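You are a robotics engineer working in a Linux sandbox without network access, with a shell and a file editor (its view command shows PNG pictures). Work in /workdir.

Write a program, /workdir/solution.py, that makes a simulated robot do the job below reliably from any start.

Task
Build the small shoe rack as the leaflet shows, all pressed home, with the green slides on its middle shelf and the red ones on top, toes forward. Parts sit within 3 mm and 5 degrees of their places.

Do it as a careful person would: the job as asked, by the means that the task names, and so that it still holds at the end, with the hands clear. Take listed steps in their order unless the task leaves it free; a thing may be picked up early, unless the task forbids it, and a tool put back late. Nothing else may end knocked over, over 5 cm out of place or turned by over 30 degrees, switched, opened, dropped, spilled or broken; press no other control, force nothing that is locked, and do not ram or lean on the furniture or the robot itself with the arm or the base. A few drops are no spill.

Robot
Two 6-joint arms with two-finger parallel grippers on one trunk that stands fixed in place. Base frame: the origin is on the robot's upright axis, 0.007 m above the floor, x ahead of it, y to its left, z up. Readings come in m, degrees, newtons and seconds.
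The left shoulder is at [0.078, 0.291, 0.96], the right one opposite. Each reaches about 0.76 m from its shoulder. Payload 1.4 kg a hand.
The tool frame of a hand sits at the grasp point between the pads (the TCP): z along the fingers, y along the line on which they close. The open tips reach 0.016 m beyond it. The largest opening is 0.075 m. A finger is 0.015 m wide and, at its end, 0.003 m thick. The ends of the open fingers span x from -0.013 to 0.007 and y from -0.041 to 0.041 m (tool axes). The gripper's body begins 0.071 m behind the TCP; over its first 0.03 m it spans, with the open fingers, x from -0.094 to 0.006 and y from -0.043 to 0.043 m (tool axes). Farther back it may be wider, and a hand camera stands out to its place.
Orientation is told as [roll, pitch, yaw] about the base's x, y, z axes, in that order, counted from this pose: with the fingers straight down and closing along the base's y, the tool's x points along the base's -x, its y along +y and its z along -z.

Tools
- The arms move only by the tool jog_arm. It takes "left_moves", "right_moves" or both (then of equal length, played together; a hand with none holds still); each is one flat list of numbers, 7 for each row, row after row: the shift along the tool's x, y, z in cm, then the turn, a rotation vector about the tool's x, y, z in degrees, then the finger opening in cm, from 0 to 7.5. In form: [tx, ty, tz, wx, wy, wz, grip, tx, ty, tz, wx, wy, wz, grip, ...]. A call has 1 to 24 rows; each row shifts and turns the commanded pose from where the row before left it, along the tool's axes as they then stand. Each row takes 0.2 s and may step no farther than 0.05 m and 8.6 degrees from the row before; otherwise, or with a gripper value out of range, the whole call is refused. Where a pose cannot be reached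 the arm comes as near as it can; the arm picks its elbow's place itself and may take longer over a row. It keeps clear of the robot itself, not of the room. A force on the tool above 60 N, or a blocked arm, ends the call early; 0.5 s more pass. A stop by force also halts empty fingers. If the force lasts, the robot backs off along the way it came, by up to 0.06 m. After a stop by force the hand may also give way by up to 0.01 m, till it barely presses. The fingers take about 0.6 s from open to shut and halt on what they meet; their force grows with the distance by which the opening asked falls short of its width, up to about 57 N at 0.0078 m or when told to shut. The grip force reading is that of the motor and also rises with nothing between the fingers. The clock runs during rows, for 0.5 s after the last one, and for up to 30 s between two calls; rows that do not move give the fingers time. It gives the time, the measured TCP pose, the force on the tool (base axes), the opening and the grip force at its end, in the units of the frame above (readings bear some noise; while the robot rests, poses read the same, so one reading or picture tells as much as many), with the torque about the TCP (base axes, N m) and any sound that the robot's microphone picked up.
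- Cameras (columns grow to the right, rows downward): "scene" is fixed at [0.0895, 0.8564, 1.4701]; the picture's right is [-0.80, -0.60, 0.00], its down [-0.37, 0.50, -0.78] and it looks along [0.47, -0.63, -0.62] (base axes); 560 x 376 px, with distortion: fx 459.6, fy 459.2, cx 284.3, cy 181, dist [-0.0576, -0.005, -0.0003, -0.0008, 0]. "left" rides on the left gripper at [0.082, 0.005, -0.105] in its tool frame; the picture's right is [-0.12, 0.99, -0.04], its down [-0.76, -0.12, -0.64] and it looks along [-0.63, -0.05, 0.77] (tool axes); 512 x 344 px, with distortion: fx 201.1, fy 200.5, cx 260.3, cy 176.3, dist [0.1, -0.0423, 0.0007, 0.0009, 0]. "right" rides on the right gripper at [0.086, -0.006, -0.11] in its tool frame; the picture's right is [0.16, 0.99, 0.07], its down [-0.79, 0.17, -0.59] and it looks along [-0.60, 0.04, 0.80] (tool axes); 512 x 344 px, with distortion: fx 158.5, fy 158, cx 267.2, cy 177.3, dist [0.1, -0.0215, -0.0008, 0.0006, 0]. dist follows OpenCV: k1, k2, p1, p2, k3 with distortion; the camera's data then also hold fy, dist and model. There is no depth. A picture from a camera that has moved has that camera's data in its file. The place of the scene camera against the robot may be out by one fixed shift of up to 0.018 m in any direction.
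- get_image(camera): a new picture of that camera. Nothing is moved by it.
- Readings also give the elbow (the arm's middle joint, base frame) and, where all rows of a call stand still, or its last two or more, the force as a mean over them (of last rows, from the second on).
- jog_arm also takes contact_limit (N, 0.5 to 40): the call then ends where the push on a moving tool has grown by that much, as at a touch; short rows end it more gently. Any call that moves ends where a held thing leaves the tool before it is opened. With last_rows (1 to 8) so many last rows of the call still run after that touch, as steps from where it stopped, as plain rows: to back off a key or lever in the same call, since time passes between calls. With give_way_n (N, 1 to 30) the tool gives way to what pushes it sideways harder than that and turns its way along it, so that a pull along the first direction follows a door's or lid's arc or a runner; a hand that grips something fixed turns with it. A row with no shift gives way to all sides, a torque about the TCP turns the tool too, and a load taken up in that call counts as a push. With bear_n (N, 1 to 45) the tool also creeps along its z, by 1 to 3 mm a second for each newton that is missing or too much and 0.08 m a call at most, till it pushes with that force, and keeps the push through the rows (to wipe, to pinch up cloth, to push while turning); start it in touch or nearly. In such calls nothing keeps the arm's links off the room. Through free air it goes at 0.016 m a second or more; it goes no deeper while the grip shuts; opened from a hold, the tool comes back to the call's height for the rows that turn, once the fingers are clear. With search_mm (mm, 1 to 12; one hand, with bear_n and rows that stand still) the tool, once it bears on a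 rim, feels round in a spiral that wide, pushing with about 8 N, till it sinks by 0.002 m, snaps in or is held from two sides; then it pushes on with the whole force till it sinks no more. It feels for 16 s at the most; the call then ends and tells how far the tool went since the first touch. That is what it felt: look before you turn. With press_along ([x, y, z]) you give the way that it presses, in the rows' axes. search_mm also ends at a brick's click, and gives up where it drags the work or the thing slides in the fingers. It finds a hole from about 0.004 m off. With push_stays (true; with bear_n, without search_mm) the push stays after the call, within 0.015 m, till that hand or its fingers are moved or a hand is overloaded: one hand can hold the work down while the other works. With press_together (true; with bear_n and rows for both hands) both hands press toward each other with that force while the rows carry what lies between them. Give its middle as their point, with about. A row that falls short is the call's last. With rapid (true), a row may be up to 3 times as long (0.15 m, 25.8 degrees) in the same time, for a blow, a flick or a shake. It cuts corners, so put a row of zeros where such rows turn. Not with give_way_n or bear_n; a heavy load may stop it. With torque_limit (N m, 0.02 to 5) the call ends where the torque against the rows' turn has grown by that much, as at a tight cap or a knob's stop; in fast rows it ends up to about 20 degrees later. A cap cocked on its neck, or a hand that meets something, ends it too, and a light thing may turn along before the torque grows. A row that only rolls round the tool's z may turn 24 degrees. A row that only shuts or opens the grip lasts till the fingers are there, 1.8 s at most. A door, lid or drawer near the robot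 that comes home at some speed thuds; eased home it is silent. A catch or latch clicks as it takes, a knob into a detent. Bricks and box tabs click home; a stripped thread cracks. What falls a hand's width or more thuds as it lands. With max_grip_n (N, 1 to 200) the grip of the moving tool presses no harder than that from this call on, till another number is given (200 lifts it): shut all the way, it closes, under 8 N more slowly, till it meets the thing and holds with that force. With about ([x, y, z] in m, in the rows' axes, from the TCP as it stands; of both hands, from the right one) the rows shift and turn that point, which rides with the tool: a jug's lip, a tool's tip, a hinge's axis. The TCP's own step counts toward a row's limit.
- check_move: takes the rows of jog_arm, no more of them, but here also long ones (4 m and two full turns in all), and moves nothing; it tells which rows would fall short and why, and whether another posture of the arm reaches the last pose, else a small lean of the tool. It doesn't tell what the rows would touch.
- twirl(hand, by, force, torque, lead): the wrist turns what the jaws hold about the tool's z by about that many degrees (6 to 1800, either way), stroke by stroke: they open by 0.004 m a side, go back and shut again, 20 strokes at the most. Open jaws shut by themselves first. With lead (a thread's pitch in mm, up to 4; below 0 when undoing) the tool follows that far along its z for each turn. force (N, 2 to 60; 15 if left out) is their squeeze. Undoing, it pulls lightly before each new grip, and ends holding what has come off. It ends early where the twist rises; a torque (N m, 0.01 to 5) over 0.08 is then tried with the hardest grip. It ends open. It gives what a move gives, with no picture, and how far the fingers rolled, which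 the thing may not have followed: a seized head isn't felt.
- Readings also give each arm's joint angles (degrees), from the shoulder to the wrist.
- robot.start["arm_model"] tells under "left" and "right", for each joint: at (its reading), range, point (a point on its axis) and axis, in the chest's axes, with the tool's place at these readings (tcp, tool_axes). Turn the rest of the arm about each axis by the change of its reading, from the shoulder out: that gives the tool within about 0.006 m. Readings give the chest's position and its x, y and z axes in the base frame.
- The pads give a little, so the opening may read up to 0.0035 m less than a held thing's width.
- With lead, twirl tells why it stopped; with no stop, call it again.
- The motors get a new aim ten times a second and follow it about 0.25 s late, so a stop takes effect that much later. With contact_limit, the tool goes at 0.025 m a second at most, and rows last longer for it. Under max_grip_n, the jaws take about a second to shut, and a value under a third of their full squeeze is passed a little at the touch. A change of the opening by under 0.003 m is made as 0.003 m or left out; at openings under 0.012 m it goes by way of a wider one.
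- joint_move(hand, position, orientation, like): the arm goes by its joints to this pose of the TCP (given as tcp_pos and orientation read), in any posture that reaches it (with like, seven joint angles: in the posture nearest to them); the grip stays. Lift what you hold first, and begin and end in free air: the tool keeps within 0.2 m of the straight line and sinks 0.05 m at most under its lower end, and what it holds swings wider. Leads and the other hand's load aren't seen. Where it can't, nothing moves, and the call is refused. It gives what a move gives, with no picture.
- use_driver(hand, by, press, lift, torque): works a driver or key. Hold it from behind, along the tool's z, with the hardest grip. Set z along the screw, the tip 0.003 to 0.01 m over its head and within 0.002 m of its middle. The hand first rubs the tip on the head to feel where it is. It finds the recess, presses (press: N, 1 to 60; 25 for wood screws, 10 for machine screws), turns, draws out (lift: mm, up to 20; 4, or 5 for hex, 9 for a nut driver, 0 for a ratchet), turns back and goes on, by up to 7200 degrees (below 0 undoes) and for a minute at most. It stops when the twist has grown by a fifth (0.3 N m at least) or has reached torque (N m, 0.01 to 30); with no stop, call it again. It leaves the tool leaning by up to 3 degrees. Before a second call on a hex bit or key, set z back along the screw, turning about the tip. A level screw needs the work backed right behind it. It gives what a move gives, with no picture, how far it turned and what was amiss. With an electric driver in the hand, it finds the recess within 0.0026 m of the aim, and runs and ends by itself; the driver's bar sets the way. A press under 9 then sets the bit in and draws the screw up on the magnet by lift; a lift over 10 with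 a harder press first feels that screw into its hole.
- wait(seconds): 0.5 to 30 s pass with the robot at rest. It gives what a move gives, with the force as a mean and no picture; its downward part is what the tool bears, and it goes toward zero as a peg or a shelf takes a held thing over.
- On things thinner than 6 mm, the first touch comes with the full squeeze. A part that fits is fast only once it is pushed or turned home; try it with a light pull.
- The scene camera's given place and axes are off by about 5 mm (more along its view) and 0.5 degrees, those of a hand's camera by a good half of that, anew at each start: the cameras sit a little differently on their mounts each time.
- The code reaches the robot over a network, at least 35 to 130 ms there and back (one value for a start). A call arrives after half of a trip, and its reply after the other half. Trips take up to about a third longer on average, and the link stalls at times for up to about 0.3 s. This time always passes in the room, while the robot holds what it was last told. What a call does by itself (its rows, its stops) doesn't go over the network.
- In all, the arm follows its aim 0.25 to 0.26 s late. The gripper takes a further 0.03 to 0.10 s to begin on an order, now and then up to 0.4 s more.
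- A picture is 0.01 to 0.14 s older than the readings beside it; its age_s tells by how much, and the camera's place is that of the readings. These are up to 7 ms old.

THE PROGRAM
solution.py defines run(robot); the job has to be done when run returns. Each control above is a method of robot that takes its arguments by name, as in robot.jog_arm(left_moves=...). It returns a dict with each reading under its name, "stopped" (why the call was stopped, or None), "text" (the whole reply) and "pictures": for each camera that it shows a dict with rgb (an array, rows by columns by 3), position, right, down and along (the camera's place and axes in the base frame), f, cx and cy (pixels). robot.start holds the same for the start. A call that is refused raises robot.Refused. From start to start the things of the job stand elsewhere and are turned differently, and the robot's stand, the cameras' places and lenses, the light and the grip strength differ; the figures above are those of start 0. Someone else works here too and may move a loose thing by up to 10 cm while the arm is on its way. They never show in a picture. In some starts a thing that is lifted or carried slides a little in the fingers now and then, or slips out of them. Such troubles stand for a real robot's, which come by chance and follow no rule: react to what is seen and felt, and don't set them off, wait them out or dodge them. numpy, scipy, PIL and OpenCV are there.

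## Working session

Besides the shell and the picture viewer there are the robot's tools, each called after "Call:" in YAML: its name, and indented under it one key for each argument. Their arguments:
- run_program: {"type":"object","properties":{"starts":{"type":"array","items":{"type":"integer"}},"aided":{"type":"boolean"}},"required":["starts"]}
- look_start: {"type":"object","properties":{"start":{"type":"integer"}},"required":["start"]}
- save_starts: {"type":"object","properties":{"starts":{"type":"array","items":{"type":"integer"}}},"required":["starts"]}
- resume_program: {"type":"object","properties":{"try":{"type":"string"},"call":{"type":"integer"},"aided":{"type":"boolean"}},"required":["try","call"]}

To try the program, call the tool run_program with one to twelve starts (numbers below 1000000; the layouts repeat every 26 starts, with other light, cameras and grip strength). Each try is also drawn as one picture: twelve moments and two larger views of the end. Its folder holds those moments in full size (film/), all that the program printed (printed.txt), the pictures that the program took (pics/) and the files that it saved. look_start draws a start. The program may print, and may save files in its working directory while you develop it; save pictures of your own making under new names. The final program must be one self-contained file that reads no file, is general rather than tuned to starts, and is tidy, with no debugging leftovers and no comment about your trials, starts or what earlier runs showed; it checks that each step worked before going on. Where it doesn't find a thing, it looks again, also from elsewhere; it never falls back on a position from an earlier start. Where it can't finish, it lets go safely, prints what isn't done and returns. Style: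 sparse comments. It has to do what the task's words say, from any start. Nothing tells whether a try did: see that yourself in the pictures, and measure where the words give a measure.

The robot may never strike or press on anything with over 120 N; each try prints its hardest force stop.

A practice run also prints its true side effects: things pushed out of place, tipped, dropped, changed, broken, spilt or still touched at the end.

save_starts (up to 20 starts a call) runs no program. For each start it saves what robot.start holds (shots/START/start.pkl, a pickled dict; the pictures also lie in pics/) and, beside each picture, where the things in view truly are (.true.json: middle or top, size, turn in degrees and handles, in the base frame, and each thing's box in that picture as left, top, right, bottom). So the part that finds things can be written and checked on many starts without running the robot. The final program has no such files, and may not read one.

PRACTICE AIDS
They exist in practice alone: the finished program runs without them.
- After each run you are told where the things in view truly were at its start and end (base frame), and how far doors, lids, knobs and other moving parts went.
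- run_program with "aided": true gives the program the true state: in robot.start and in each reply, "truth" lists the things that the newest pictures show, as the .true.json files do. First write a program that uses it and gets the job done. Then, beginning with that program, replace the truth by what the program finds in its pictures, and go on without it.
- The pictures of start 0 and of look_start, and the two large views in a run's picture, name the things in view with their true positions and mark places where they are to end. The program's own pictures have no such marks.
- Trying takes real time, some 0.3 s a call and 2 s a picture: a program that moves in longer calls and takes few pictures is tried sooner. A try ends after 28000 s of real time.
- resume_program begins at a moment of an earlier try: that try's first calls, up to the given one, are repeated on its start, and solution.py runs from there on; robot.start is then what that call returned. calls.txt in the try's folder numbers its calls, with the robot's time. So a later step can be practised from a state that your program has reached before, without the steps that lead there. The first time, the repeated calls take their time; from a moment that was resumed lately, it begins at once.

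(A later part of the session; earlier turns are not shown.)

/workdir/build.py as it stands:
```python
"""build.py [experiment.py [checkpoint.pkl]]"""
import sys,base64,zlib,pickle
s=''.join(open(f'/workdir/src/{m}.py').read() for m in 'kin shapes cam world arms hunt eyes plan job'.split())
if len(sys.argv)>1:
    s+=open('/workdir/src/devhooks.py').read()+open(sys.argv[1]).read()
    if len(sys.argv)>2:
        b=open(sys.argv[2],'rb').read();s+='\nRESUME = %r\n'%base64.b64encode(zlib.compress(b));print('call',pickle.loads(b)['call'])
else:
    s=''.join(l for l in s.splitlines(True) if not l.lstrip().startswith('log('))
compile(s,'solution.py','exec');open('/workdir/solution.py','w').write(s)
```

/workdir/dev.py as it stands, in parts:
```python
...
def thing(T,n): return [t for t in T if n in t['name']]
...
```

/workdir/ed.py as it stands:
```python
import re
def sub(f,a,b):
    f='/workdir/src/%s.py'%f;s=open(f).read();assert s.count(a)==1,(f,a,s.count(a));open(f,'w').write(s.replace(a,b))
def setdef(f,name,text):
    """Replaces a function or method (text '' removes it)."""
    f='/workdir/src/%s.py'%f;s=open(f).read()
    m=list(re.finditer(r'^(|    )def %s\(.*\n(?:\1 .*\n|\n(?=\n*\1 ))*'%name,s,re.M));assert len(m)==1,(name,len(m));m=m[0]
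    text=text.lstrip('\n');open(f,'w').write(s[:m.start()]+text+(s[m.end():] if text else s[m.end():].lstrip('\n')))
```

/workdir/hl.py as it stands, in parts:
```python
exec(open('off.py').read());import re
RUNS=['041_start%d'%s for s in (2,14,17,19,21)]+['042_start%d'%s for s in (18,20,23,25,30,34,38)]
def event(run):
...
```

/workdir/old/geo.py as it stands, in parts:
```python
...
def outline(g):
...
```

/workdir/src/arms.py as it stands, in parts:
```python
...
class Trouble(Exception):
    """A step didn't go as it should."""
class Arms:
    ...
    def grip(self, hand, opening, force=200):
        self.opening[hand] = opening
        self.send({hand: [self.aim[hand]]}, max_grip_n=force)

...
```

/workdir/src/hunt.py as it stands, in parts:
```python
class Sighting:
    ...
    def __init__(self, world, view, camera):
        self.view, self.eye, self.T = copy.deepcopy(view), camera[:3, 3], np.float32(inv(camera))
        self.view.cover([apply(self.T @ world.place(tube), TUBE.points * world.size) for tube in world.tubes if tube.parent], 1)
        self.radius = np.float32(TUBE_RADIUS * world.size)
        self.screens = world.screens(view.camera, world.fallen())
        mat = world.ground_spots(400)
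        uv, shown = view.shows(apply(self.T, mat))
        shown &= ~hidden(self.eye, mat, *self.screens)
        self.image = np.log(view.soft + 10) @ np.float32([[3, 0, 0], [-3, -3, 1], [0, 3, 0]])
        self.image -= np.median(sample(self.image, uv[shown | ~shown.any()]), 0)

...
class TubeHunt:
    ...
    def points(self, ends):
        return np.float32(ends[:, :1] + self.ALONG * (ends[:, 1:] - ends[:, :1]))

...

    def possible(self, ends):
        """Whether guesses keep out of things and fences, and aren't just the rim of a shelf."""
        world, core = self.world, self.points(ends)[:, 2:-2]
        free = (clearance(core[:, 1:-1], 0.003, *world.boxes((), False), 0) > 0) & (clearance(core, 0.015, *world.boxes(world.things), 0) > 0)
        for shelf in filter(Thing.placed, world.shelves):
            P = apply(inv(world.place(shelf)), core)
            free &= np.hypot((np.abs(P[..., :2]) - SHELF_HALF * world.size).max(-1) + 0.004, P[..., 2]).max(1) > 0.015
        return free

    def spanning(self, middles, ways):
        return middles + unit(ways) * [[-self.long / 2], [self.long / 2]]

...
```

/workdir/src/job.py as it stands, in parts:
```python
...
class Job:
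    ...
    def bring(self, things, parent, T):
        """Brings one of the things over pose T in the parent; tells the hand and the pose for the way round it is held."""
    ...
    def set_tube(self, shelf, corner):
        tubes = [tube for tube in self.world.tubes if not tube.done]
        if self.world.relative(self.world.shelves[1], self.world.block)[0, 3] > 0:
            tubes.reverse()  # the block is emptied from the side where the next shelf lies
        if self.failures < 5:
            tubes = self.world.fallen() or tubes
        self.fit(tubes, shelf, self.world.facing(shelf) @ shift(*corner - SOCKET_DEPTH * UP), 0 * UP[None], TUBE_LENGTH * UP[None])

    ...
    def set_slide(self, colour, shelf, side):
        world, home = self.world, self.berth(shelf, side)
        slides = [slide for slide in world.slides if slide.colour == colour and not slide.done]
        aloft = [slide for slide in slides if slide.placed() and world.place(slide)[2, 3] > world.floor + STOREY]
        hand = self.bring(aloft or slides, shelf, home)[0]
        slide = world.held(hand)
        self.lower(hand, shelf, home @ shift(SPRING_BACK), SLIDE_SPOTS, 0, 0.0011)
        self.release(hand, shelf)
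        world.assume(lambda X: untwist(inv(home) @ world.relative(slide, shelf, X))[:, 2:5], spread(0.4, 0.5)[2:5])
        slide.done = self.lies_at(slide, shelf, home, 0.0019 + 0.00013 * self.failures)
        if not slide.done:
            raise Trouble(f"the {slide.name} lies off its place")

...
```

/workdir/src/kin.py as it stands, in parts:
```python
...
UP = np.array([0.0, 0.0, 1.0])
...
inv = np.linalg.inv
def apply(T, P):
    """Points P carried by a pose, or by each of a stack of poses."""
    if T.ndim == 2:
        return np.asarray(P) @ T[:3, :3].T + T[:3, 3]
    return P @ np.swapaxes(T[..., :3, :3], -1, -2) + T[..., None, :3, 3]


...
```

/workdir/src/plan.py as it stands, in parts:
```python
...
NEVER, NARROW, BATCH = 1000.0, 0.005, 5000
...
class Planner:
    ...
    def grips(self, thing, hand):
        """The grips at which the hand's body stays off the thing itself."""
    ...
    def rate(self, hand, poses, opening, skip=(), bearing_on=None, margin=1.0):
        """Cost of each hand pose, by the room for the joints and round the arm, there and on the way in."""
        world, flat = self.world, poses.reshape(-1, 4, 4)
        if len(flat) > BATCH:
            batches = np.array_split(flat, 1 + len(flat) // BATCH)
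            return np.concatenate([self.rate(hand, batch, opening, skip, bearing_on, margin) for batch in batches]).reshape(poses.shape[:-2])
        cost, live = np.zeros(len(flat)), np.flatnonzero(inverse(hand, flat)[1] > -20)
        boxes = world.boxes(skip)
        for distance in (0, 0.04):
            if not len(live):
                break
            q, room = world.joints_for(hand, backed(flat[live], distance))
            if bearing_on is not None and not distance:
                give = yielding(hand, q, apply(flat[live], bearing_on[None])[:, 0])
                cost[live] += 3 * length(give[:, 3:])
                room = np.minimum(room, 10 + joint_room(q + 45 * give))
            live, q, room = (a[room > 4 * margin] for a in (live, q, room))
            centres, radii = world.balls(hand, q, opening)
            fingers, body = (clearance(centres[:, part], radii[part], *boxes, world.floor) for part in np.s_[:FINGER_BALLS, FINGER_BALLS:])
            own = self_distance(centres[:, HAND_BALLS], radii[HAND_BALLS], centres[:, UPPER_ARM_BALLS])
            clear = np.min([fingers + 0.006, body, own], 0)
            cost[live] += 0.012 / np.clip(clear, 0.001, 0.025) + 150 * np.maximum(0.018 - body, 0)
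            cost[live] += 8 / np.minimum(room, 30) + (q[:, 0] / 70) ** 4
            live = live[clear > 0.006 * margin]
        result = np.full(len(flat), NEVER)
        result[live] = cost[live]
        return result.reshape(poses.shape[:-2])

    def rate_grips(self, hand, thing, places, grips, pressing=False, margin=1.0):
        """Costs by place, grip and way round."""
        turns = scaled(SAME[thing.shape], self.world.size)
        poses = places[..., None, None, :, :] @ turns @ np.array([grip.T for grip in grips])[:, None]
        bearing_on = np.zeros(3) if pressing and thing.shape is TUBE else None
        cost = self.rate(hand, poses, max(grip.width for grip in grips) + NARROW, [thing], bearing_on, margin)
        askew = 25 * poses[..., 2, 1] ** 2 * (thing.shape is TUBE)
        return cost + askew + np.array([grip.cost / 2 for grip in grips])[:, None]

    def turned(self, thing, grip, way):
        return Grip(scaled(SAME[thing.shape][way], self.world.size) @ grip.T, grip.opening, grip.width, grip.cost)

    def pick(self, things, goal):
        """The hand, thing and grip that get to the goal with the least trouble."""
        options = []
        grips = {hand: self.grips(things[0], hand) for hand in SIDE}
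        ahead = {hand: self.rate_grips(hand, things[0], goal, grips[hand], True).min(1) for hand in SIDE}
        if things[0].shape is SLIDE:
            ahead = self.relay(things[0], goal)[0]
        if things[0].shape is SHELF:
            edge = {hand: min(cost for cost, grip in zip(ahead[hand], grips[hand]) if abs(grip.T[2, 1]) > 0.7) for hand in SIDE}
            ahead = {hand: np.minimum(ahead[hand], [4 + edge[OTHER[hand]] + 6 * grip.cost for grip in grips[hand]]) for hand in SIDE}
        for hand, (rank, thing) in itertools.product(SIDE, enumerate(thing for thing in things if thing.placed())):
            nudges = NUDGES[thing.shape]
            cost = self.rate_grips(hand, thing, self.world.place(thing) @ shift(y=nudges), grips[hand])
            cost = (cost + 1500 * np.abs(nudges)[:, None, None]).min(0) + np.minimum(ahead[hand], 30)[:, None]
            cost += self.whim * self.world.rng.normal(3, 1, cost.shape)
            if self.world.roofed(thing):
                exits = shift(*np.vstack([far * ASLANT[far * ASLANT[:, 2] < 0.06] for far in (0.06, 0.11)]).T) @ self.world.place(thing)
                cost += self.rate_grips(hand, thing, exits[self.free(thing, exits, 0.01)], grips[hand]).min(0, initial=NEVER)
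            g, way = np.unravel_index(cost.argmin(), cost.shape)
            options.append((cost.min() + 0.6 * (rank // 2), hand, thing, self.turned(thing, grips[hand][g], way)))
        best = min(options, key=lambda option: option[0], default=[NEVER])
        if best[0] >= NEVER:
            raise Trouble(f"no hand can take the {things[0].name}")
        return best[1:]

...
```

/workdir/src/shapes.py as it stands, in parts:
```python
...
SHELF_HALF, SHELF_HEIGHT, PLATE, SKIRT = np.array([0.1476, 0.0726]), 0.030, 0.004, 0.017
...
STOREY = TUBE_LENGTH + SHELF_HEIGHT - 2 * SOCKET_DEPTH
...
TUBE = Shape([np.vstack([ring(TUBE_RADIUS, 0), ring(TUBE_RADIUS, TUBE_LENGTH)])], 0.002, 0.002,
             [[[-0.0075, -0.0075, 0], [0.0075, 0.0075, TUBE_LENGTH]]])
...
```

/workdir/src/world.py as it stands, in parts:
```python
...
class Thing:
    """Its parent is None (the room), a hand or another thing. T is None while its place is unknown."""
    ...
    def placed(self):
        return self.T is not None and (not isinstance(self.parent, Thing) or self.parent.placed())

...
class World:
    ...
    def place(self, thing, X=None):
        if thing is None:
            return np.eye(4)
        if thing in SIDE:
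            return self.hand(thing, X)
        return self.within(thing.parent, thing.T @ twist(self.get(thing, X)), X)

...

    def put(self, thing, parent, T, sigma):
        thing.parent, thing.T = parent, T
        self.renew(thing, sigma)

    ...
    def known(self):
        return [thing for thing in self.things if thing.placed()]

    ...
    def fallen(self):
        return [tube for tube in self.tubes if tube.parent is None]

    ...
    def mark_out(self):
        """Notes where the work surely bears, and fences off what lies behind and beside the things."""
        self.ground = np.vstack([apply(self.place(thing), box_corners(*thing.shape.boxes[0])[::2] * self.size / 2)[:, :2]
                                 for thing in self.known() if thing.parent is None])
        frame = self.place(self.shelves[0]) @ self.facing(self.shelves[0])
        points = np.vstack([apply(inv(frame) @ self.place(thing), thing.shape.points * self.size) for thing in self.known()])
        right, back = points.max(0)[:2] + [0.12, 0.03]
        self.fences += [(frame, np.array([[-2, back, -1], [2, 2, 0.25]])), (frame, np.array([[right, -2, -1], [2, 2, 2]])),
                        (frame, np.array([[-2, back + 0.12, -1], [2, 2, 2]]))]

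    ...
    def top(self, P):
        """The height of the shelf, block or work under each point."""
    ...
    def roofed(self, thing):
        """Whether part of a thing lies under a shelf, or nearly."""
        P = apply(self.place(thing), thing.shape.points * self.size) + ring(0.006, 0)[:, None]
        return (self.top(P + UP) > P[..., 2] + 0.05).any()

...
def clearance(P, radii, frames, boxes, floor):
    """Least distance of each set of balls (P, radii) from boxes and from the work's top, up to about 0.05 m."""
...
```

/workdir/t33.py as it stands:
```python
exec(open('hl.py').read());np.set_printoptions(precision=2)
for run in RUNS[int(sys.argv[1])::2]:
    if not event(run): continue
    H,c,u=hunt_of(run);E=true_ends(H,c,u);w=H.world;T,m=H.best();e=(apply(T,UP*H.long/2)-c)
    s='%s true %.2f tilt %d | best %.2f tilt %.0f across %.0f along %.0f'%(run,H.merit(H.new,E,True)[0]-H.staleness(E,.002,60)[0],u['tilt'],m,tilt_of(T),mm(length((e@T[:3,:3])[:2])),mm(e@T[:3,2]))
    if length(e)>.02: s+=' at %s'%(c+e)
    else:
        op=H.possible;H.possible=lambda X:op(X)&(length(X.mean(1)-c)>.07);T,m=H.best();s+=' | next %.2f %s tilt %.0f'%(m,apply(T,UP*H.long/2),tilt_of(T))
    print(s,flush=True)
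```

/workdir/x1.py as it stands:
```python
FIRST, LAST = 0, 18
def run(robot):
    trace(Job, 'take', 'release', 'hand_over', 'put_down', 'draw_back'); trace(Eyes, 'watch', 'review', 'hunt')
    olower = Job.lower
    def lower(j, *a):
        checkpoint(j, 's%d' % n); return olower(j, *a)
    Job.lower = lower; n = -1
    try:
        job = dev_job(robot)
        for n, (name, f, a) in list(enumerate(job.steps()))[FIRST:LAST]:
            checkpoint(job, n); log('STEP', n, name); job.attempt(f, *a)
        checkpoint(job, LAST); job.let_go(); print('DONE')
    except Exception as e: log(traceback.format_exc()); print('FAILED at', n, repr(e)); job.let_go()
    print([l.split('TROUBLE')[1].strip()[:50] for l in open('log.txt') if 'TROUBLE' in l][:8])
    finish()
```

View /workdir/v/a.png

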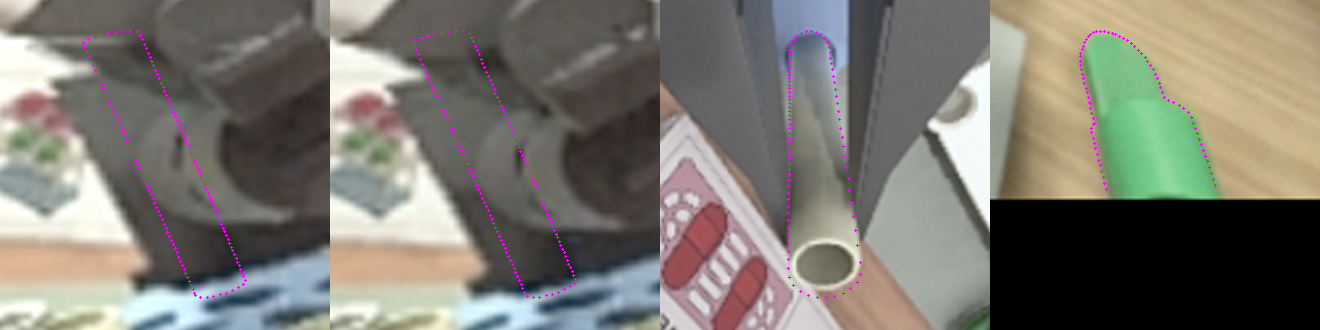

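```bash
cd /workdir && cat > e.py <<'EOF'
from ed import *
sub('plan','''        return cost + askew + np.array([grip.cost / 2 for grip in grips])[:, None]''','''        own = np.array([grip.cost / 2 for grip in grips])
        if bearing_on is not None:  # a tube that lies back between the fingers can't be seen going in
            own += [NEVER * (apply(inv(grip.T), TUBE.middle)[0] < -0.025) for grip in grips]
        return cost + askew + own[:, None]''')
sub('plan','''        boxes = world.boxes(skip)
''','''        floor = min([world.floor] + [world.outline(thing)[:, 2].min() + 0.001 for thing in skip if thing.placed()])
        boxes = (*world.boxes(skip), floor)
''')
sub('plan','radii[part], *boxes, world.floor)','radii[part], *boxes)')
sub('world','''        P = apply(self.place(thing), thing.shape.points * self.size) + ring''','''        P = self.outline(thing) + ring''')
sub('world','''    def put(self, thing, parent, T, sigma):''','''    def outline(self, thing):
        return apply(self.place(thing), thing.shape.points * self.size)

    def put(self, thing, parent, T, sigma):''')
sub('world','''np.vstack([apply(inv(frame) @ self.place(thing), thing.shape.points * self.size) for thing in self.known()])''','''apply(inv(frame), np.vstack([self.outline(thing) for thing in self.known()]))''')
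sub('hunt','apply(self.T @ world.place(tube), TUBE.points * world.size)','apply(self.T, world.outline(tube))')
sub('job','''        if self.failures < 5:
            tubes = self.world.fallen() or tubes
''','')
sub('plan','''            options.append((cost.min() + 0.6 * (rank // 2), hand, thing, self.turned(thing, grips[hand][g], way)))
        best = min(options, key=lambda option: option[0], default=[NEVER])
        if best[0] >= NEVER:
            raise Trouble(f"no hand can take the {things[0].name}")
        return best[1:]''','''            if cost.min() < NEVER:
                in_the_way = thing in self.world.fallen() or self.world.place(thing)[2, 3] > self.world.floor + STOREY
                options.append((cost.min() + 0.6 * (rank // 2) - 100 * in_the_way, hand, thing, self.turned(thing, grips[hand][g], way)))
        if not options:
            raise Trouble(f"no hand can take the {things[0].name}")
        return min(options, key=lambda option: option[0])[1:]''')
sub('job','''        aloft = [slide for slide in slides if slide.placed() and world.place(slide)[2, 3] > world.floor + STOREY]
        hand = self.bring(aloft or slides, shelf, home)[0]''','''        hand = self.bring(slides, shelf, home)[0]''')
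setdef('hunt','possible','''    def possible(self, ends):
        """Whether guesses are borne, keep out of things and fences, and aren't just the rim of a shelf."""
        world, P = self.world, self.points(ends)[:, 1:-1]
        borne = (P[..., 2] - world.top(P + 0.03 * UP) < 0.018).reshape(-1, 2, 4).any(2)
        fit = np.where(np.ptp(ends[..., 2], axis=1) > 0.02, borne.any(1), borne.all(1))
        fit &= (clearance(P[:, 2:-2], 0.003, *world.boxes((), False), 0) > 0) & (clearance(P, 0.01, *world.boxes(world.things), 0) > 0)
        for shelf in filter(Thing.placed, world.shelves):
            local = apply(inv(world.place(shelf)), P[:, 1:-1])
            fit &= np.hypot((np.abs(local[..., :2]) - SHELF_HALF * world.size).max(-1) + 0.004, local[..., 2]).max(1) > 0.015
        return fit
''')
EOF
python e.py; sed -i "s/(18,20,23,25,30,34,38)\]/(18,20,23,25,30,34,38)]+['043_start%d'%s for s in (15,20,23,29,31,34,38)]/" hl.py; python t33.py 0 > /tmp/a & python t33.py 1 > /tmp/b; wait; sort /tmp/a /tmp/b
```

```text
041_start14 true 0.22 tilt 0 | best 0.23 tilt 3 across 2 along 0 | next 0.18 [ 0.59 -0.29  0.8 ] tilt 68
041_start17 true 0.43 tilt 87 | best 0.42 tilt 91 across 5 along 36 at [0.34 0.25 0.79]
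041_start19 true 0.19 tilt 90 | best 0.25 tilt 85 across 7 along -2 | next 0.23 [ 0.23 -0.19  0.81] tilt 6
041_start2 true 0.48 tilt 90 | best 0.47 tilt 88 across 1 along 3 | next 0.18 [0.42 0.1  0.79] tilt 93
041_start21 true 0.36 tilt 1 | best 0.22 tilt 8 across 111 along 44 at [ 0.34 -0.13  0.84]
042_start18 true 0.82 tilt 90 | best 0.82 tilt 89 across 2 along 0 | next 0.22 [ 0.3  -0.15  0.85] tilt 6
042_start20 true 0.25 tilt 0 | best 0.27 tilt 4 across 6 along 1 | next 0.13 [ 0.36 -0.1   0.84] tilt 5
042_start23 true 0.40 tilt 0 | best 0.40 tilt 2 across 3 along -0 | next 0.21 [ 0.39 -0.06  0.78] tilt 107
042_start25 true 0.32 tilt 1 | best 0.34 tilt 5 across 5 along -1 | next 0.17 [0.42 0.09 0.78] tilt 68
042_start30 true 0.45 tilt 1 | best 0.46 tilt 0 across 1 along 1 | next 0.14 [0.54 0.16 0.92] tilt 92
042_start34 true 0.18 tilt 90 | best 0.16 tilt 95 across 2 along 5 | next 0.16 [ 0.46 -0.1   0.92] tilt 90
042_start38 true 0.35 tilt 8 | best 0.36 tilt 8 across 3 along -2 | next 0.16 [ 0.32 -0.1   0.85] tilt 4
043_start15 true -0.01 tilt 90 | best 0.22 tilt 95 across 958 along -680 at [0.51 0.07 0.9 ]
043_start20 true 0.42 tilt 90 | best 0.27 tilt 88 across 3 along -7 | next 0.16 [ 0.37 -0.12  0.79] tilt 86
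043_start23 true 0.37 tilt 1 | best 0.38 tilt 3 across 2 along -1 | next 0.22 [ 0.4  -0.06  0.78] tilt 107
043_start29 true 0.51 tilt 90 | best 0.54 tilt 90 across 5 along 4 | next 0.23 [0.42 0.23 0.77] tilt 72
043_start31 true 0.51 tilt 90 | best 0.52 tilt 89 across 1 along -3 | next 0.16 [ 0.24 -0.21  0.76] tilt 93
043_start34 true 0.59 tilt 90 | best 0.14 tilt 87 across 418 along 4 at [0.36 0.02 0.79]
043_start38 true 0.34 tilt 1 | best 0.36 tilt 5 across 2 along -0 | next 0.17 [ 0.31 -0.08  0.85] tilt 2
```

```bash
cd /workdir && cat > e.py <<'EOF'
from ed import *
sub('hunt','''        borne = (P[..., 2] - world.top(P + 0.03 * UP) < 0.018).reshape(-1, 2, 4).any(2)
        fit = np.where(np.ptp(ends[..., 2], axis=1) > 0.02, borne.any(1), borne.all(1))
''','''        air = P[..., 2] - world.top(P + 0.04 * UP)
        fit = np.where(np.ptp(ends[..., 2], axis=1) > 0.02, air.min(1) < 0.03, np.maximum(air[:, :5].min(1), air[:, 3:].min(1)) < 0.018)
''')
EOF
python e.py; sed -i 's/RUNS\[int(sys.argv\[1\])::2\]/sys.argv[1:]/' t33.py; python t33.py 041_start17 043_start20 & python t33.py 041_start21; wait; python mock.py 2 & python mock.py 20; wait; python build.py x1.py
```

```text
041_start21 true 0.36 tilt 1 | best 0.28 tilt 7 across 5 along 22 at [ 0.38 -0.01  0.83]
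041_start17 true 0.43 tilt 87 | best 0.50 tilt 92 across 4 along 2 | next 0.25 [0.37 0.27 0.92] tilt 93
043_start20 true 0.42 tilt 90 | best 0.42 tilt 89 across 4 along 0 | next 0.15 [ 0.37 -0.12  0.79] tilt 84
20 r59 r41 r23 r11 r14 l90 | r36 | l14 r32 | r72 (25N) r72 r48 r30 | | l14 r89 | l24 r48 | r46 | | | 522s sim 53s cpu
2 l47 r41 l17 r11 l14 r90 | r48 | r0 r37 | l78 (27N) r65 l36 r29 | | r14 l90 | l14 l60 | l24 r56 | | | 526s sim 71s cpu
```

Call:
run_program:
  starts: [41,43,45,47,49,51,53,55,57,60]
  aided: true

```text
start 41: the program ran to its end; ended at 1146 s after 873 calls; force stops 0; side effects: none; picture: runs/044_start41/film.png
truly, at the start (base frame, m): small blue shelf middle [0.54, 0.143, 0.757], turned -91.0 degrees; small green slide middle [0.342, 0.513, 0.766], turned -111.0 degrees; small green slide middle [0.394, -0.256, 0.766], turned -133.0 degrees; small red slide middle [0.513, 0.558, 0.766], turned -10.0 degrees; small red slide middle [0.562, -0.245, 0.766], turned -10.0 degrees; small cream shelf middle [0.495, -0.107, 0.757], turned -2.0 degrees; small pink shelf middle [0.447, 0.367, 0.757], turned -163.0 degrees; short tube middle [0.381, 0.03, 0.807], turned 103.0 degrees; short tube middle [0.336, 0.026, 0.807], turned -60.0 degrees; short tube middle [0.375, 0.095, 0.807], turned -6.0 degrees; short tube middle [0.33, 0.091, 0.807], turned -130.0 degrees; short tube middle [0.369, 0.16, 0.807], turned -28.0 degrees; short tube middle [0.324, 0.156, 0.807], turned 136.0 degrees; short tube middle [0.363, 0.225, 0.807], turned 82.0 degrees; short tube middle [0.319, 0.221, 0.807], turned -91.0 degrees; tube block middle [0.35, 0.125, 0.755], turned 95.0 degrees
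truly, at the end (base frame, m): small blue shelf middle [0.549, 0.141, 0.757], turned -91.0 degrees; small green slide middle [0.548, 0.09, 0.916], turned 180.0 degrees; small green slide middle [0.548, 0.193, 0.916], turned 179.0 degrees; small red slide middle [0.549, 0.09, 1.037], turned 180.0 degrees; small red slide middle [0.55, 0.193, 1.037], turned 179.0 degrees; small cream shelf middle [0.549, 0.141, 0.878], turned 89.0 degrees; small pink shelf middle [0.549, 0.141, 0.999], turned 89.0 degrees; short tube middle [0.605, 0.011, 0.819], turned -143.0 degrees; short tube middle [0.605, 0.011, 0.94], turned -80.0 degrees; short tube middle [0.609, 0.268, 0.819], turned 93.0 degrees; short tube middle [0.488, 0.013, 0.819], turned -91.0 degrees; short tube middle [0.492, 0.27, 0.819], turned -19.0 degrees; short tube middle [0.609, 0.268, 0.94], turned -154.0 degrees; short tube middle [0.492, 0.27, 0.94], turned -179.0 degrees; short tube middle [0.488, 0.013, 0.94], turned -82.0 degrees; tube block middle [0.353, 0.125, 0.755], turned 95.0 degrees
DONE
['the green slide lies off its place', 'the red slide lies off its place']
cpu 148 MB 413

start 43: the program ran to its end; ended at 1004 s after 768 calls; force stops 0; side effects: none; picture: runs/044_start43/film.png
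truly, at the start (base frame, m): small blue shelf middle [0.442, 0.171, 0.763], turned -93.0 degrees; small green slide middle [0.314, -0.231, 0.773], turned 20.0 degrees; small green slide middle [0.282, 0.541, 0.773], turned 179.0 degrees; small red slide middle [0.428, 0.553, 0.773], turned -13.0 degrees; small red slide middle [0.482, -0.228, 0.773], turned 14.0 degrees; small cream shelf middle [0.345, 0.412, 0.763], turned -174.0 degrees; small pink shelf middle [0.401, -0.082, 0.763], turned 176.0 degrees; short tube middle [0.237, 0.252, 0.819], turned 30.0 degrees; short tube middle [0.286, 0.265, 0.818], turned 14.0 degrees; short tube middle [0.246, 0.188, 0.818], turned -166.0 degrees; short tube middle [0.295, 0.194, 0.818], turned 21.0 degrees; short tube middle [0.255, 0.117, 0.818], turned -161.0 degrees; short tube middle [0.303, 0.123, 0.818], turned 109.0 degrees; short tube middle [0.263, 0.046, 0.818], turned -103.0 degrees; short tube middle [0.312, 0.052, 0.818], turned -156.0 degrees; tube block middle [0.275, 0.155, 0.761], turned -83.0 degrees
truly, at the end (base frame, m): small blue shelf middle [0.446, 0.169, 0.763], turned -94.0 degrees; small green slide middle [0.449, 0.227, 0.937], turned 177.0 degrees; small green slide middle [0.441, 0.112, 0.937], turned 177.0 degrees; small red slide middle [0.441, 0.112, 1.069], turned 177.0 degrees; small red slide middle [0.448, 0.226, 1.069], turned 177.0 degrees; small cream shelf middle [0.446, 0.169, 0.896], turned -94.0 degrees; small pink shelf middle [0.446, 0.169, 1.028], turned -94.0 degrees; short tube middle [0.519, 0.305, 0.831], turned 52.0 degrees; short tube middle [0.501, 0.024, 0.831], turned -72.0 degrees; short tube middle [0.391, 0.313, 0.831], turned -131.0 degrees; short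 tube middle [0.373, 0.032, 0.831], turned -20.0 degrees; short tube middle [0.373, 0.032, 0.963], turned -127.0 degrees; short tube middle [0.519, 0.305, 0.963], turned 173.0 degrees; short tube middle [0.501, 0.024, 0.963], turned -99.0 degrees; short tube middle [0.391, 0.313, 0.963], turned -167.0 degrees; tube block middle [0.278, 0.154, 0.761], turned -83.0 degrees
DONE
[]
cpu 152 MB 401

start 45: the program ran to its end; ended at 1295 s after 967 calls; force stops 0; side effects: none; picture: runs/044_start45/film.png
truly, at the start (base frame, m): small blue shelf middle [0.501, -0.133, 0.758], turned -105.0 degrees; small green slide middle [0.405, -0.533, 0.768], turned -120.0 degrees; small green slide middle [0.264, -0.487, 0.768], turned -34.0 degrees; small red slide middle [0.496, 0.271, 0.768], turned 175.0 degrees; small red slide middle [0.658, 0.224, 0.768], turned -176.0 degrees; small cream shelf middle [0.517, 0.129, 0.758], turned 159.0 degrees; small pink shelf middle [0.397, -0.373, 0.758], turned -10.0 degrees; short tube middle [0.363, -0.205, 0.812], turned -92.0 degrees; short tube middle [0.315, -0.197, 0.812], turned 66.0 degrees; short tube middle [0.375, -0.135, 0.812], turned -11.0 degrees; short tube middle [0.327, -0.127, 0.812], turned -71.0 degrees; short tube middle [0.387, -0.066, 0.812], turned -65.0 degrees; short tube middle [0.339, -0.058, 0.812], turned 97.0 degrees; short tube middle [0.399, 0.003, 0.812], turned -34.0 degrees; short tube middle [0.351, 0.012, 0.812], turned -8.0 degrees; tube block middle [0.357, -0.097, 0.756], turned 80.0 degrees
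truly, at the end (base frame, m): small blue shelf middle [0.479, -0.197, 0.758], turned -94.0 degrees; small green slide middle [0.481, -0.137, 0.929], turned 179.0 degrees; small green slide middle [0.476, -0.253, 0.929], turned 175.0 degrees; small red slide middle [0.483, -0.141, 1.06], turned 176.0 degrees; small red slide middle [0.476, -0.252, 1.06], turned 177.0 degrees; small cream shelf middle [0.479, -0.197, 0.889], turned 86.0 degrees; small pink shelf middle [0.479, -0.197, 1.019], turned 86.0 degrees; short tube middle [0.533, -0.339, 0.956], turned -70.0 degrees; short tube middle [0.552, -0.063, 0.956], turned 59.0 degrees; short tube middle [0.426, -0.054, 0.956], turned 26.0 degrees; short tube middle [0.407, -0.331, 0.825], turned 162.0 degrees; short tube middle [0.407, -0.331, 0.956], turned -118.0 degrees; short tube middle [0.551, -0.062, 0.825], turned -90.0 degrees; short tube middle [0.425, -0.054, 0.825], turned 102.0 degrees; tube block middle [0.359, -0.096, 0.756], turned 81.0 degrees; rack board middle [0.444, -0.125, 0.737], turned -107.0 degrees
DONE
['the green slide lies off its place', "the tube isn't in its socket", "the tube isn't in its socket", "the red slide isn't seen where it should be"]
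cpu 166 MB 422

start 47: the program ran to its end; ended at 1011 s after 768 calls; force stops 0; side effects: none; picture: runs/044_start47/film.png
truly, at the start (base frame, m): small blue shelf middle [0.434, 0.135, 0.758], turned -74.0 degrees; small green slide middle [0.187, 0.508, 0.769], turned -180.0 degrees; small green slide middle [0.562, -0.217, 0.769], turned 17.0 degrees; small red slide middle [0.385, -0.266, 0.769], turned 2.0 degrees; small red slide middle [0.364, 0.524, 0.769], turned 7.0 degrees; small cream shelf middle [0.327, 0.383, 0.758], turned 8.0 degrees; small pink shelf middle [0.438, -0.117, 0.758], turned -166.0 degrees; short tube middle [0.322, -0.005, 0.814], turned 11.0 degrees; short tube middle [0.274, -0.016, 0.814], turned 59.0 degrees; short tube middle [0.306, 0.065, 0.814], turned -100.0 degrees; short tube middle [0.258, 0.054, 0.814], turned -168.0 degrees; short tube middle [0.29, 0.135, 0.814], turned 118.0 degrees; short tube middle [0.242, 0.124, 0.814], turned 68.0 degrees; short tube middle [0.274, 0.205, 0.814], turned 158.0 degrees; short tube middle [0.226, 0.194, 0.814], turned -108.0 degrees; tube block middle [0.274, 0.095, 0.756], turned 103.0 degrees
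truly, at the end (base frame, m): small blue shelf middle [0.442, 0.133, 0.758], turned -75.0 degrees; small green slide middle [0.457, 0.079, 0.934], turned -164.0 degrees; small green slide middle [0.427, 0.189, 0.934], turned -165.0 degrees; small red slide middle [0.455, 0.078, 1.067], turned -165.0 degrees; small red slide middle [0.425, 0.19, 1.067], turned -164.0 degrees; small cream shelf middle [0.442, 0.133, 0.892], turned -75.0 degrees; small pink shelf middle [0.442, 0.133, 1.026], turned -74.0 degrees; short tube middle [0.542, 0.014, 0.961], turned -17.0 degrees; short tube middle [0.417, -0.02, 0.961], turned 16.0 degrees; short tube middle [0.466, 0.287, 0.961], turned -22.0 degrees; short tube middle [0.342, 0.253, 0.961], turned -61.0 degrees; short tube middle [0.417, -0.02, 0.827], turned -150.0 degrees; short tube middle [0.342, 0.253, 0.827], turned 12.0 degrees; short tube middle [0.542, 0.014, 0.827], turned -123.0 degrees; short tube middle [0.466, 0.287, 0.827], turned 0.0 degrees
DONE
[]
cpu 122 MB 416

start 49: the program ran to its end; ended at 942 s after 739 calls; force stops 0; side effects: none; picture: runs/044_start49/film.png
truly, at the start (base frame, m): small blue shelf middle [0.537, 0.07, 0.774], turned -97.0 degrees; small green slide middle [0.539, -0.299, 0.785], turned -10.0 degrees; small green slide middle [0.338, -0.291, 0.785], turned 175.0 degrees; small red slide middle [0.438, 0.471, 0.785], turned -175.0 degrees; small red slide middle [0.631, 0.44, 0.785], turned 154.0 degrees; small cream shelf middle [0.513, 0.321, 0.774], turned 173.0 degrees; small pink shelf middle [0.453, -0.166, 0.774], turned 173.0 degrees; short tube middle [0.348, 0.187, 0.831], turned -6.0 degrees; short tube middle [0.398, 0.187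, 0.831], turned -153.0 degrees; short tube middle [0.348, 0.115, 0.831], turned -95.0 degrees; short tube middle [0.398, 0.114, 0.831], turned -88.0 degrees; short tube middle [0.348, 0.042, 0.831], turned -23.0 degrees; short tube middle [0.397, 0.042, 0.831], turned -7.0 degrees; short tube middle [0.347, -0.031, 0.831], turned 44.0 degrees; short tube middle [0.397, -0.031, 0.831], turned -14.0 degrees; tube block middle [0.373, 0.078, 0.772], turned -90.0 degrees
truly, at the end (base frame, m): small blue shelf middle [0.533, 0.074, 0.774], turned -97.0 degrees; small green slide middle [0.54, 0.131, 0.951], turned 173.0 degrees; small green slide middle [0.524, 0.017, 0.951], turned 173.0 degrees; small red slide middle [0.525, 0.017, 1.086], turned 175.0 degrees; small red slide middle [0.54, 0.132, 1.086], turned 172.0 degrees; small cream shelf middle [0.533, 0.074, 0.909], turned -97.0 degrees; small pink shelf middle [0.533, 0.074, 1.044], turned -97.0 degrees; short tube middle [0.58, -0.076, 0.843], turned 5.0 degrees; short tube middle [0.616, 0.208, 0.843], turned -98.0 degrees; short tube middle [0.486, 0.224, 0.843], turned -102.0 degrees; short tube middle [0.451, -0.06, 0.843], turned -80.0 degrees; short tube middle [0.486, 0.224, 0.978], turned 62.0 degrees; short tube middle [0.616, 0.208, 0.978], turned 16.0 degrees; short tube middle [0.58, -0.076, 0.978], turned 21.0 degrees; short tube middle [0.451, -0.06, 0.978], turned -36.0 degrees
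DONE
['the green slide lies off its place']
cpu 122 MB 430

start 51: the program ran to its end; ended at 1061 s after 792 calls; force stops 0; side effects: none; picture: runs/044_start51/film.png
truly, at the start (base frame, m): small blue shelf middle [0.516, 0.111, 0.769], turned -106.0 degrees; small green slide middle [0.344, 0.522, 0.779], turned -180.0 degrees; small green slide middle [0.584, 0.494, 0.779], turned 14.0 degrees; small red slide middle [0.384, -0.286, 0.779], turned 8.0 degrees; small red slide middle [0.545, -0.288, 0.779], turned 167.0 degrees; small cream shelf middle [0.486, -0.151, 0.769], turned 1.0 degrees; small pink shelf middle [0.49, 0.364, 0.769], turned 176.0 degrees; short tube middle [0.367, 0.024, 0.824], turned 83.0 degrees; short tube middle [0.319, 0.027, 0.824], turned 158.0 degrees; short tube middle [0.371, 0.095, 0.824], turned -112.0 degrees; short tube middle [0.323, 0.097, 0.824], turned 150.0 degrees; short tube middle [0.375, 0.165, 0.824], turned -141.0 degrees; short tube middle [0.327, 0.168, 0.824], turned -129.0 degrees; short tube middle [0.379, 0.235, 0.824], turned 49.0 degrees; short tube middle [0.331, 0.238, 0.824], turned -11.0 degrees; tube block middle [0.349, 0.131, 0.767], turned 87.0 degrees
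truly, at the end (base frame, m): small blue shelf middle [0.516, 0.113, 0.769], turned -105.0 degrees; small green slide middle [0.501, 0.06, 0.941], turned 165.0 degrees; small green slide middle [0.53, 0.168, 0.941], turned 165.0 degrees; small red slide middle [0.53, 0.167, 1.072], turned 165.0 degrees; small red slide middle [0.501, 0.058, 1.072], turned 165.0 degrees; small cream shelf middle [0.516, 0.113, 0.9], turned 75.0 degrees; small pink shelf middle [0.516, 0.113, 1.031], turned 75.0 degrees; short tube middle [0.612, 0.231, 0.836], turned -164.0 degrees; short tube middle [0.541, -0.037, 0.836], turned 102.0 degrees; short tube middle [0.419, -0.005, 0.836], turned 176.0 degrees; short tube middle [0.541, -0.037, 0.967], turned 124.0 degrees; short tube middle [0.49, 0.263, 0.836], turned 133.0 degrees; short tube middle [0.612, 0.231, 0.967], turned -20.0 degrees; short tube middle [0.49, 0.263, 0.967], turned 83.0 degrees; short tube middle [0.419, -0.005, 0.967], turned -7.0 degrees; tube block middle [0.351, 0.131, 0.767], turned 87.0 degrees
DONE
['the green slide lies off its place']
cpu 178 MB 396

start 53: the program ran to its end; ended at 1199 s after 883 calls; force stops 0; side effects: none; picture: runs/044_start53/film.png
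truly, at the start (base frame, m): small blue shelf middle [0.575, 0.02, 0.762], turned -112.0 degrees; small green slide middle [0.519, 0.422, 0.772], turned 8.0 degrees; small green slide middle [0.567, -0.358, 0.772], turned 155.0 degrees; small red slide middle [0.7, 0.388, 0.772], turned 173.0 degrees; small red slide middle [0.41, -0.319, 0.772], turned 16.0 degrees; small cream shelf middle [0.579, 0.269, 0.762], turned -9.0 degrees; small pink shelf middle [0.532, -0.217, 0.762], turned -18.0 degrees; short tube middle [0.467, 0.157, 0.815], turned -175.0 degrees; short tube middle [0.51, 0.14, 0.815], turned 137.0 degrees; short tube middle [0.442, 0.094, 0.815], turned 102.0 degrees; short tube middle [0.485, 0.077, 0.815], turned 43.0 degrees; short tube middle [0.417, 0.031, 0.815], turned 92.0 degrees; short tube middle [0.46, 0.014, 0.815], turned 175.0 degrees; short tube middle [0.392, -0.032, 0.815], turned 71.0 degrees; short tube middle [0.435, -0.049, 0.815], turned 85.0 degrees; tube block middle [0.451, 0.054, 0.76], turned -112.0 degrees
truly, at the end (base frame, m): small blue shelf middle [0.579, 0.024, 0.762], turned -114.0 degrees; small green slide middle [0.601, 0.073, 0.927], turned 156.0 degrees; small green slide middle [0.557, -0.026, 0.927], turned 155.0 degrees; small red slide middle [0.601, 0.073, 1.052], turned 157.0 degrees; small red slide middle [0.557, -0.026, 1.052], turned 156.0 degrees; small cream shelf middle [0.579, 0.024, 0.888], turned -114.0 degrees; small pink shelf middle [0.579, 0.024, 1.013], turned 66.0 degrees; short tube middle [0.687, 0.121, 0.826], turned -132.0 degrees; short tube middle [0.576, 0.17, 0.826], turned -180.0 degrees; short tube middle [0.581, -0.122, 0.826], turned 70.0 degrees; short tube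 middle [0.687, 0.121, 0.952], turned -33.0 degrees; short tube middle [0.47, -0.074, 0.826], turned 104.0 degrees; short tube middle [0.576, 0.17, 0.952], turned 173.0 degrees; short tube middle [0.47, -0.074, 0.952], turned 158.0 degrees
DONE
['a move ended early: stopped in row 7 (left hand): ', "the tube block isn't seen where it should be", "the tube block isn't seen where it should be", "the tube isn't in its socket", 'the red slide lies off its place']
cpu 149 MB 476

start 55: the program crashed; ended at 51 s after 30 calls; force stops 0; side effects: none; picture: runs/044_start55/film.png
truly, at the start (base frame, m): small blue shelf middle [0.536, 0.178, 0.76], turned -82.0 degrees; small green slide middle [0.512, 0.578, 0.771], turned 5.0 degrees; small green slide middle [0.606, -0.2, 0.771], turned 1.0 degrees; small red slide middle [0.439, -0.227, 0.771], turned 1.0 degrees; small red slide middle [0.335, 0.549, 0.771], turned 5.0 degrees; small cream shelf middle [0.384, 0.427, 0.755], turned 7.0 degrees; small pink shelf middle [0.517, -0.077, 0.76], turned 7.0 degrees; short tube middle [0.41, 0.044, 0.819], turned 139.0 degrees; short tube middle [0.358, 0.043, 0.819], turned 84.0 degrees; short tube middle [0.407, 0.12, 0.819], turned 147.0 degrees; short tube middle [0.356, 0.118, 0.819], turned -152.0 degrees; short tube middle [0.405, 0.195, 0.819], turned 158.0 degrees; short tube middle [0.353, 0.193, 0.819], turned -136.0 degrees; short tube middle [0.402, 0.27, 0.819], turned -106.0 degrees; short tube middle [0.351, 0.268, 0.819], turned -6.0 degrees; tube block middle [0.38, 0.156, 0.758], turned 92.0 degrees
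truly, at the end (base frame, m): small blue shelf middle [0.536, 0.178, 0.76], turned -82.0 degrees; small green slide middle [0.512, 0.578, 0.771], turned 5.0 degrees; small green slide middle [0.606, -0.2, 0.771], turned 1.0 degrees; small red slide middle [0.439, -0.227, 0.771], turned 1.0 degrees; small red slide middle [0.335, 0.549, 0.771], turned 5.0 degrees; small cream shelf middle [0.384, 0.427, 0.755], turned 7.0 degrees; small pink shelf middle [0.517, -0.077, 0.76], turned 7.0 degrees; short tube middle [0.41, 0.044, 0.819], turned 139.0 degrees; short tube middle [0.358, 0.043, 0.819], turned 84.0 degrees; short tube middle [0.407, 0.12, 0.819], turned 147.0 degrees; short tube middle [0.356, 0.118, 0.819], turned -152.0 degrees; short tube middle [0.405, 0.195, 0.819], turned 158.0 degrees; short tube middle [0.353, 0.193, 0.819], turned -136.0 degrees; short tube middle [0.402, 0.27, 0.819], turned -106.0 degrees; short tube middle [0.351, 0.268, 0.819], turned -6.0 degrees; rack leaflet middle [0.753, 0.556, 0.865], turned -89.0 degrees
FAILED at -1 Trouble('not found: a clear view of the shelves')
Traceback (most recent call last):
  File "solution.py", line 2349, in run
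    job = dev_job(robot)
  File "solution.py", line 2323, in dev_job
    job = Job(robot); job.eyes.survey(); flush()
                      ~~~~~~~~~~~~~~~^^
  File "solution.py", line 1460, in survey
    raise Trouble("not found: " + (", ".join(missing) or "a clear view of the shelves"))
<run_path>.Trouble: not found: a clear view of the shelves

During handling of the above exception, another exception occurred:

Traceback (most recent call last):
  File "solution.py", line 2353, in run
    except Exception as e: log(traceback.format_exc()); print('FAILED at', n, repr(e)); job.let_go()
                                                                                        ^^^
UnboundLocalError: cannot access local variable 'job' where it is not associated with a value

start 57: the program ran to its end; ended at 958 s after 768 calls; force stops 0; side effects: none; picture: runs/044_start57/film.png
truly, at the start (base frame, m): small blue shelf middle [0.532, -0.069, 0.764], turned -99.0 degrees; small green slide middle [0.44, -0.453, 0.774], turned 144.0 degrees; small green slide middle [0.631, 0.295, 0.774], turned -22.0 degrees; small red slide middle [0.293, -0.4, 0.774], turned 167.0 degrees; small red slide middle [0.484, 0.34, 0.774], turned 159.0 degrees; small cream shelf middle [0.478, 0.205, 0.759], turned -13.0 degrees; small pink shelf middle [0.408, -0.297, 0.764], turned -15.0 degrees; short tube middle [0.356, -0.139, 0.818], turned -152.0 degrees; short tube middle [0.31, -0.126, 0.818], turned 9.0 degrees; short tube middle [0.375, -0.072, 0.818], turned -153.0 degrees; short tube middle [0.329, -0.059, 0.818], turned 166.0 degrees; short tube middle [0.393, -0.005, 0.818], turned 10.0 degrees; short tube middle [0.347, 0.008, 0.818],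 turned -73.0 degrees; short tube middle [0.411, 0.062, 0.818], turned -91.0 degrees; short tube middle [0.365, 0.075, 0.818], turned 107.0 degrees; tube block middle [0.361, -0.032, 0.762], turned 75.0 degrees
truly, at the end (base frame, m): small blue shelf middle [0.535, -0.067, 0.764], turned -98.0 degrees; small green slide middle [0.542, -0.012, 0.933], turned 171.0 degrees; small green slide middle [0.525, -0.123, 0.933], turned 171.0 degrees; small red slide middle [0.525, -0.121, 1.062], turned 172.0 degrees; small red slide middle [0.544, -0.013, 1.062], turned 172.0 degrees; small cream shelf middle [0.535, -0.067, 0.893], turned -99.0 degrees; small pink shelf middle [0.535, -0.067, 1.022], turned 82.0 degrees; short tube middle [0.493, 0.077, 0.959], turned -115.0 degrees; short tube middle [0.453, -0.194, 0.959], turned -74.0 degrees; short tube middle [0.576, -0.212, 0.959], turned 154.0 degrees; short tube middle [0.453, -0.194, 0.83], turned 113.0 degrees; short tube middle [0.493, 0.077, 0.83], turned 17.0 degrees; short tube middle [0.617, 0.059, 0.959], turned -53.0 degrees; short tube middle [0.576, -0.212, 0.83], turned 171.0 degrees; short tube middle [0.616, 0.059, 0.83], turned 143.0 degrees; tube block middle [0.363, -0.032, 0.762], turned 74.0 degrees
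DONE
[]
cpu 111 MB 423

start 60: the program ran to its end; ended at 890 s after 702 calls; force stops 0; side effects: none; picture: runs/044_start60/film.png
truly, at the start (base frame, m): small blue shelf middle [0.487, -0.008, 0.773], turned -110.0 degrees; small green slide middle [0.414, -0.359, 0.783], turned 169.0 degrees; small green slide middle [0.63, 0.378, 0.783], turned -152.0 degrees; small red slide middle [0.276, -0.337, 0.783], turned 143.0 degrees; small red slide middle [0.442, 0.423, 0.783], turned 172.0 degrees; small cream shelf middle [0.393, -0.234, 0.773], turned -14.0 degrees; small pink shelf middle [0.473, 0.272, 0.773], turned 166.0 degrees; short tube middle [0.344, -0.04, 0.825], turned 144.0 degrees; short tube middle [0.299, -0.03, 0.825], turned -85.0 degrees; short tube middle [0.358, 0.025, 0.825], turned 127.0 degrees; short tube middle [0.313, 0.035, 0.825], turned -105.0 degrees; short tube middle [0.372, 0.091, 0.825], turned 32.0 degrees; short tube middle [0.327, 0.1, 0.825], turned 140.0 degrees; short tube middle [0.386, 0.156, 0.825], turned 168.0 degrees; short tube middle [0.341, 0.166, 0.825], turned 29.0 degrees; tube block middle [0.342, 0.063, 0.771], turned 78.0 degrees
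truly, at the end (base frame, m): small blue shelf middle [0.485, -0.005, 0.773], turned -110.0 degrees; small green slide middle [0.466, -0.053, 0.936], turned 160.0 degrees; small green slide middle [0.503, 0.045, 0.936], turned 160.0 degrees; small red slide middle [0.465, -0.054, 1.06], turned 160.0 degrees; small red slide middle [0.503, 0.046, 1.06], turned 161.0 degrees; small cream shelf middle [0.485, -0.005, 0.897], turned 70.0 degrees; small pink shelf middle [0.485, -0.005, 1.022], turned 70.0 degrees; short tube middle [0.585, 0.099, 0.837], turned -89.0 degrees; short tube middle [0.384, -0.108, 0.837], turned -63.0 degrees; short tube middle [0.497, -0.149, 0.837], turned 88.0 degrees; short tube middle [0.473, 0.139, 0.837], turned -173.0 degrees; short tube middle [0.496, -0.149, 0.961], turned -21.0 degrees; short tube middle [0.586, 0.099, 0.961], turned -137.0 degrees; short tube middle [0.384, -0.108, 0.961], turned 161.0 degrees; short tube middle [0.473, 0.139, 0.961], turned 97.0 degrees
DONE
['a move ended early: stopped in row 5 (left hand): ', "the red slide isn't seen where it should be"]
cpu 113 MB 391
```

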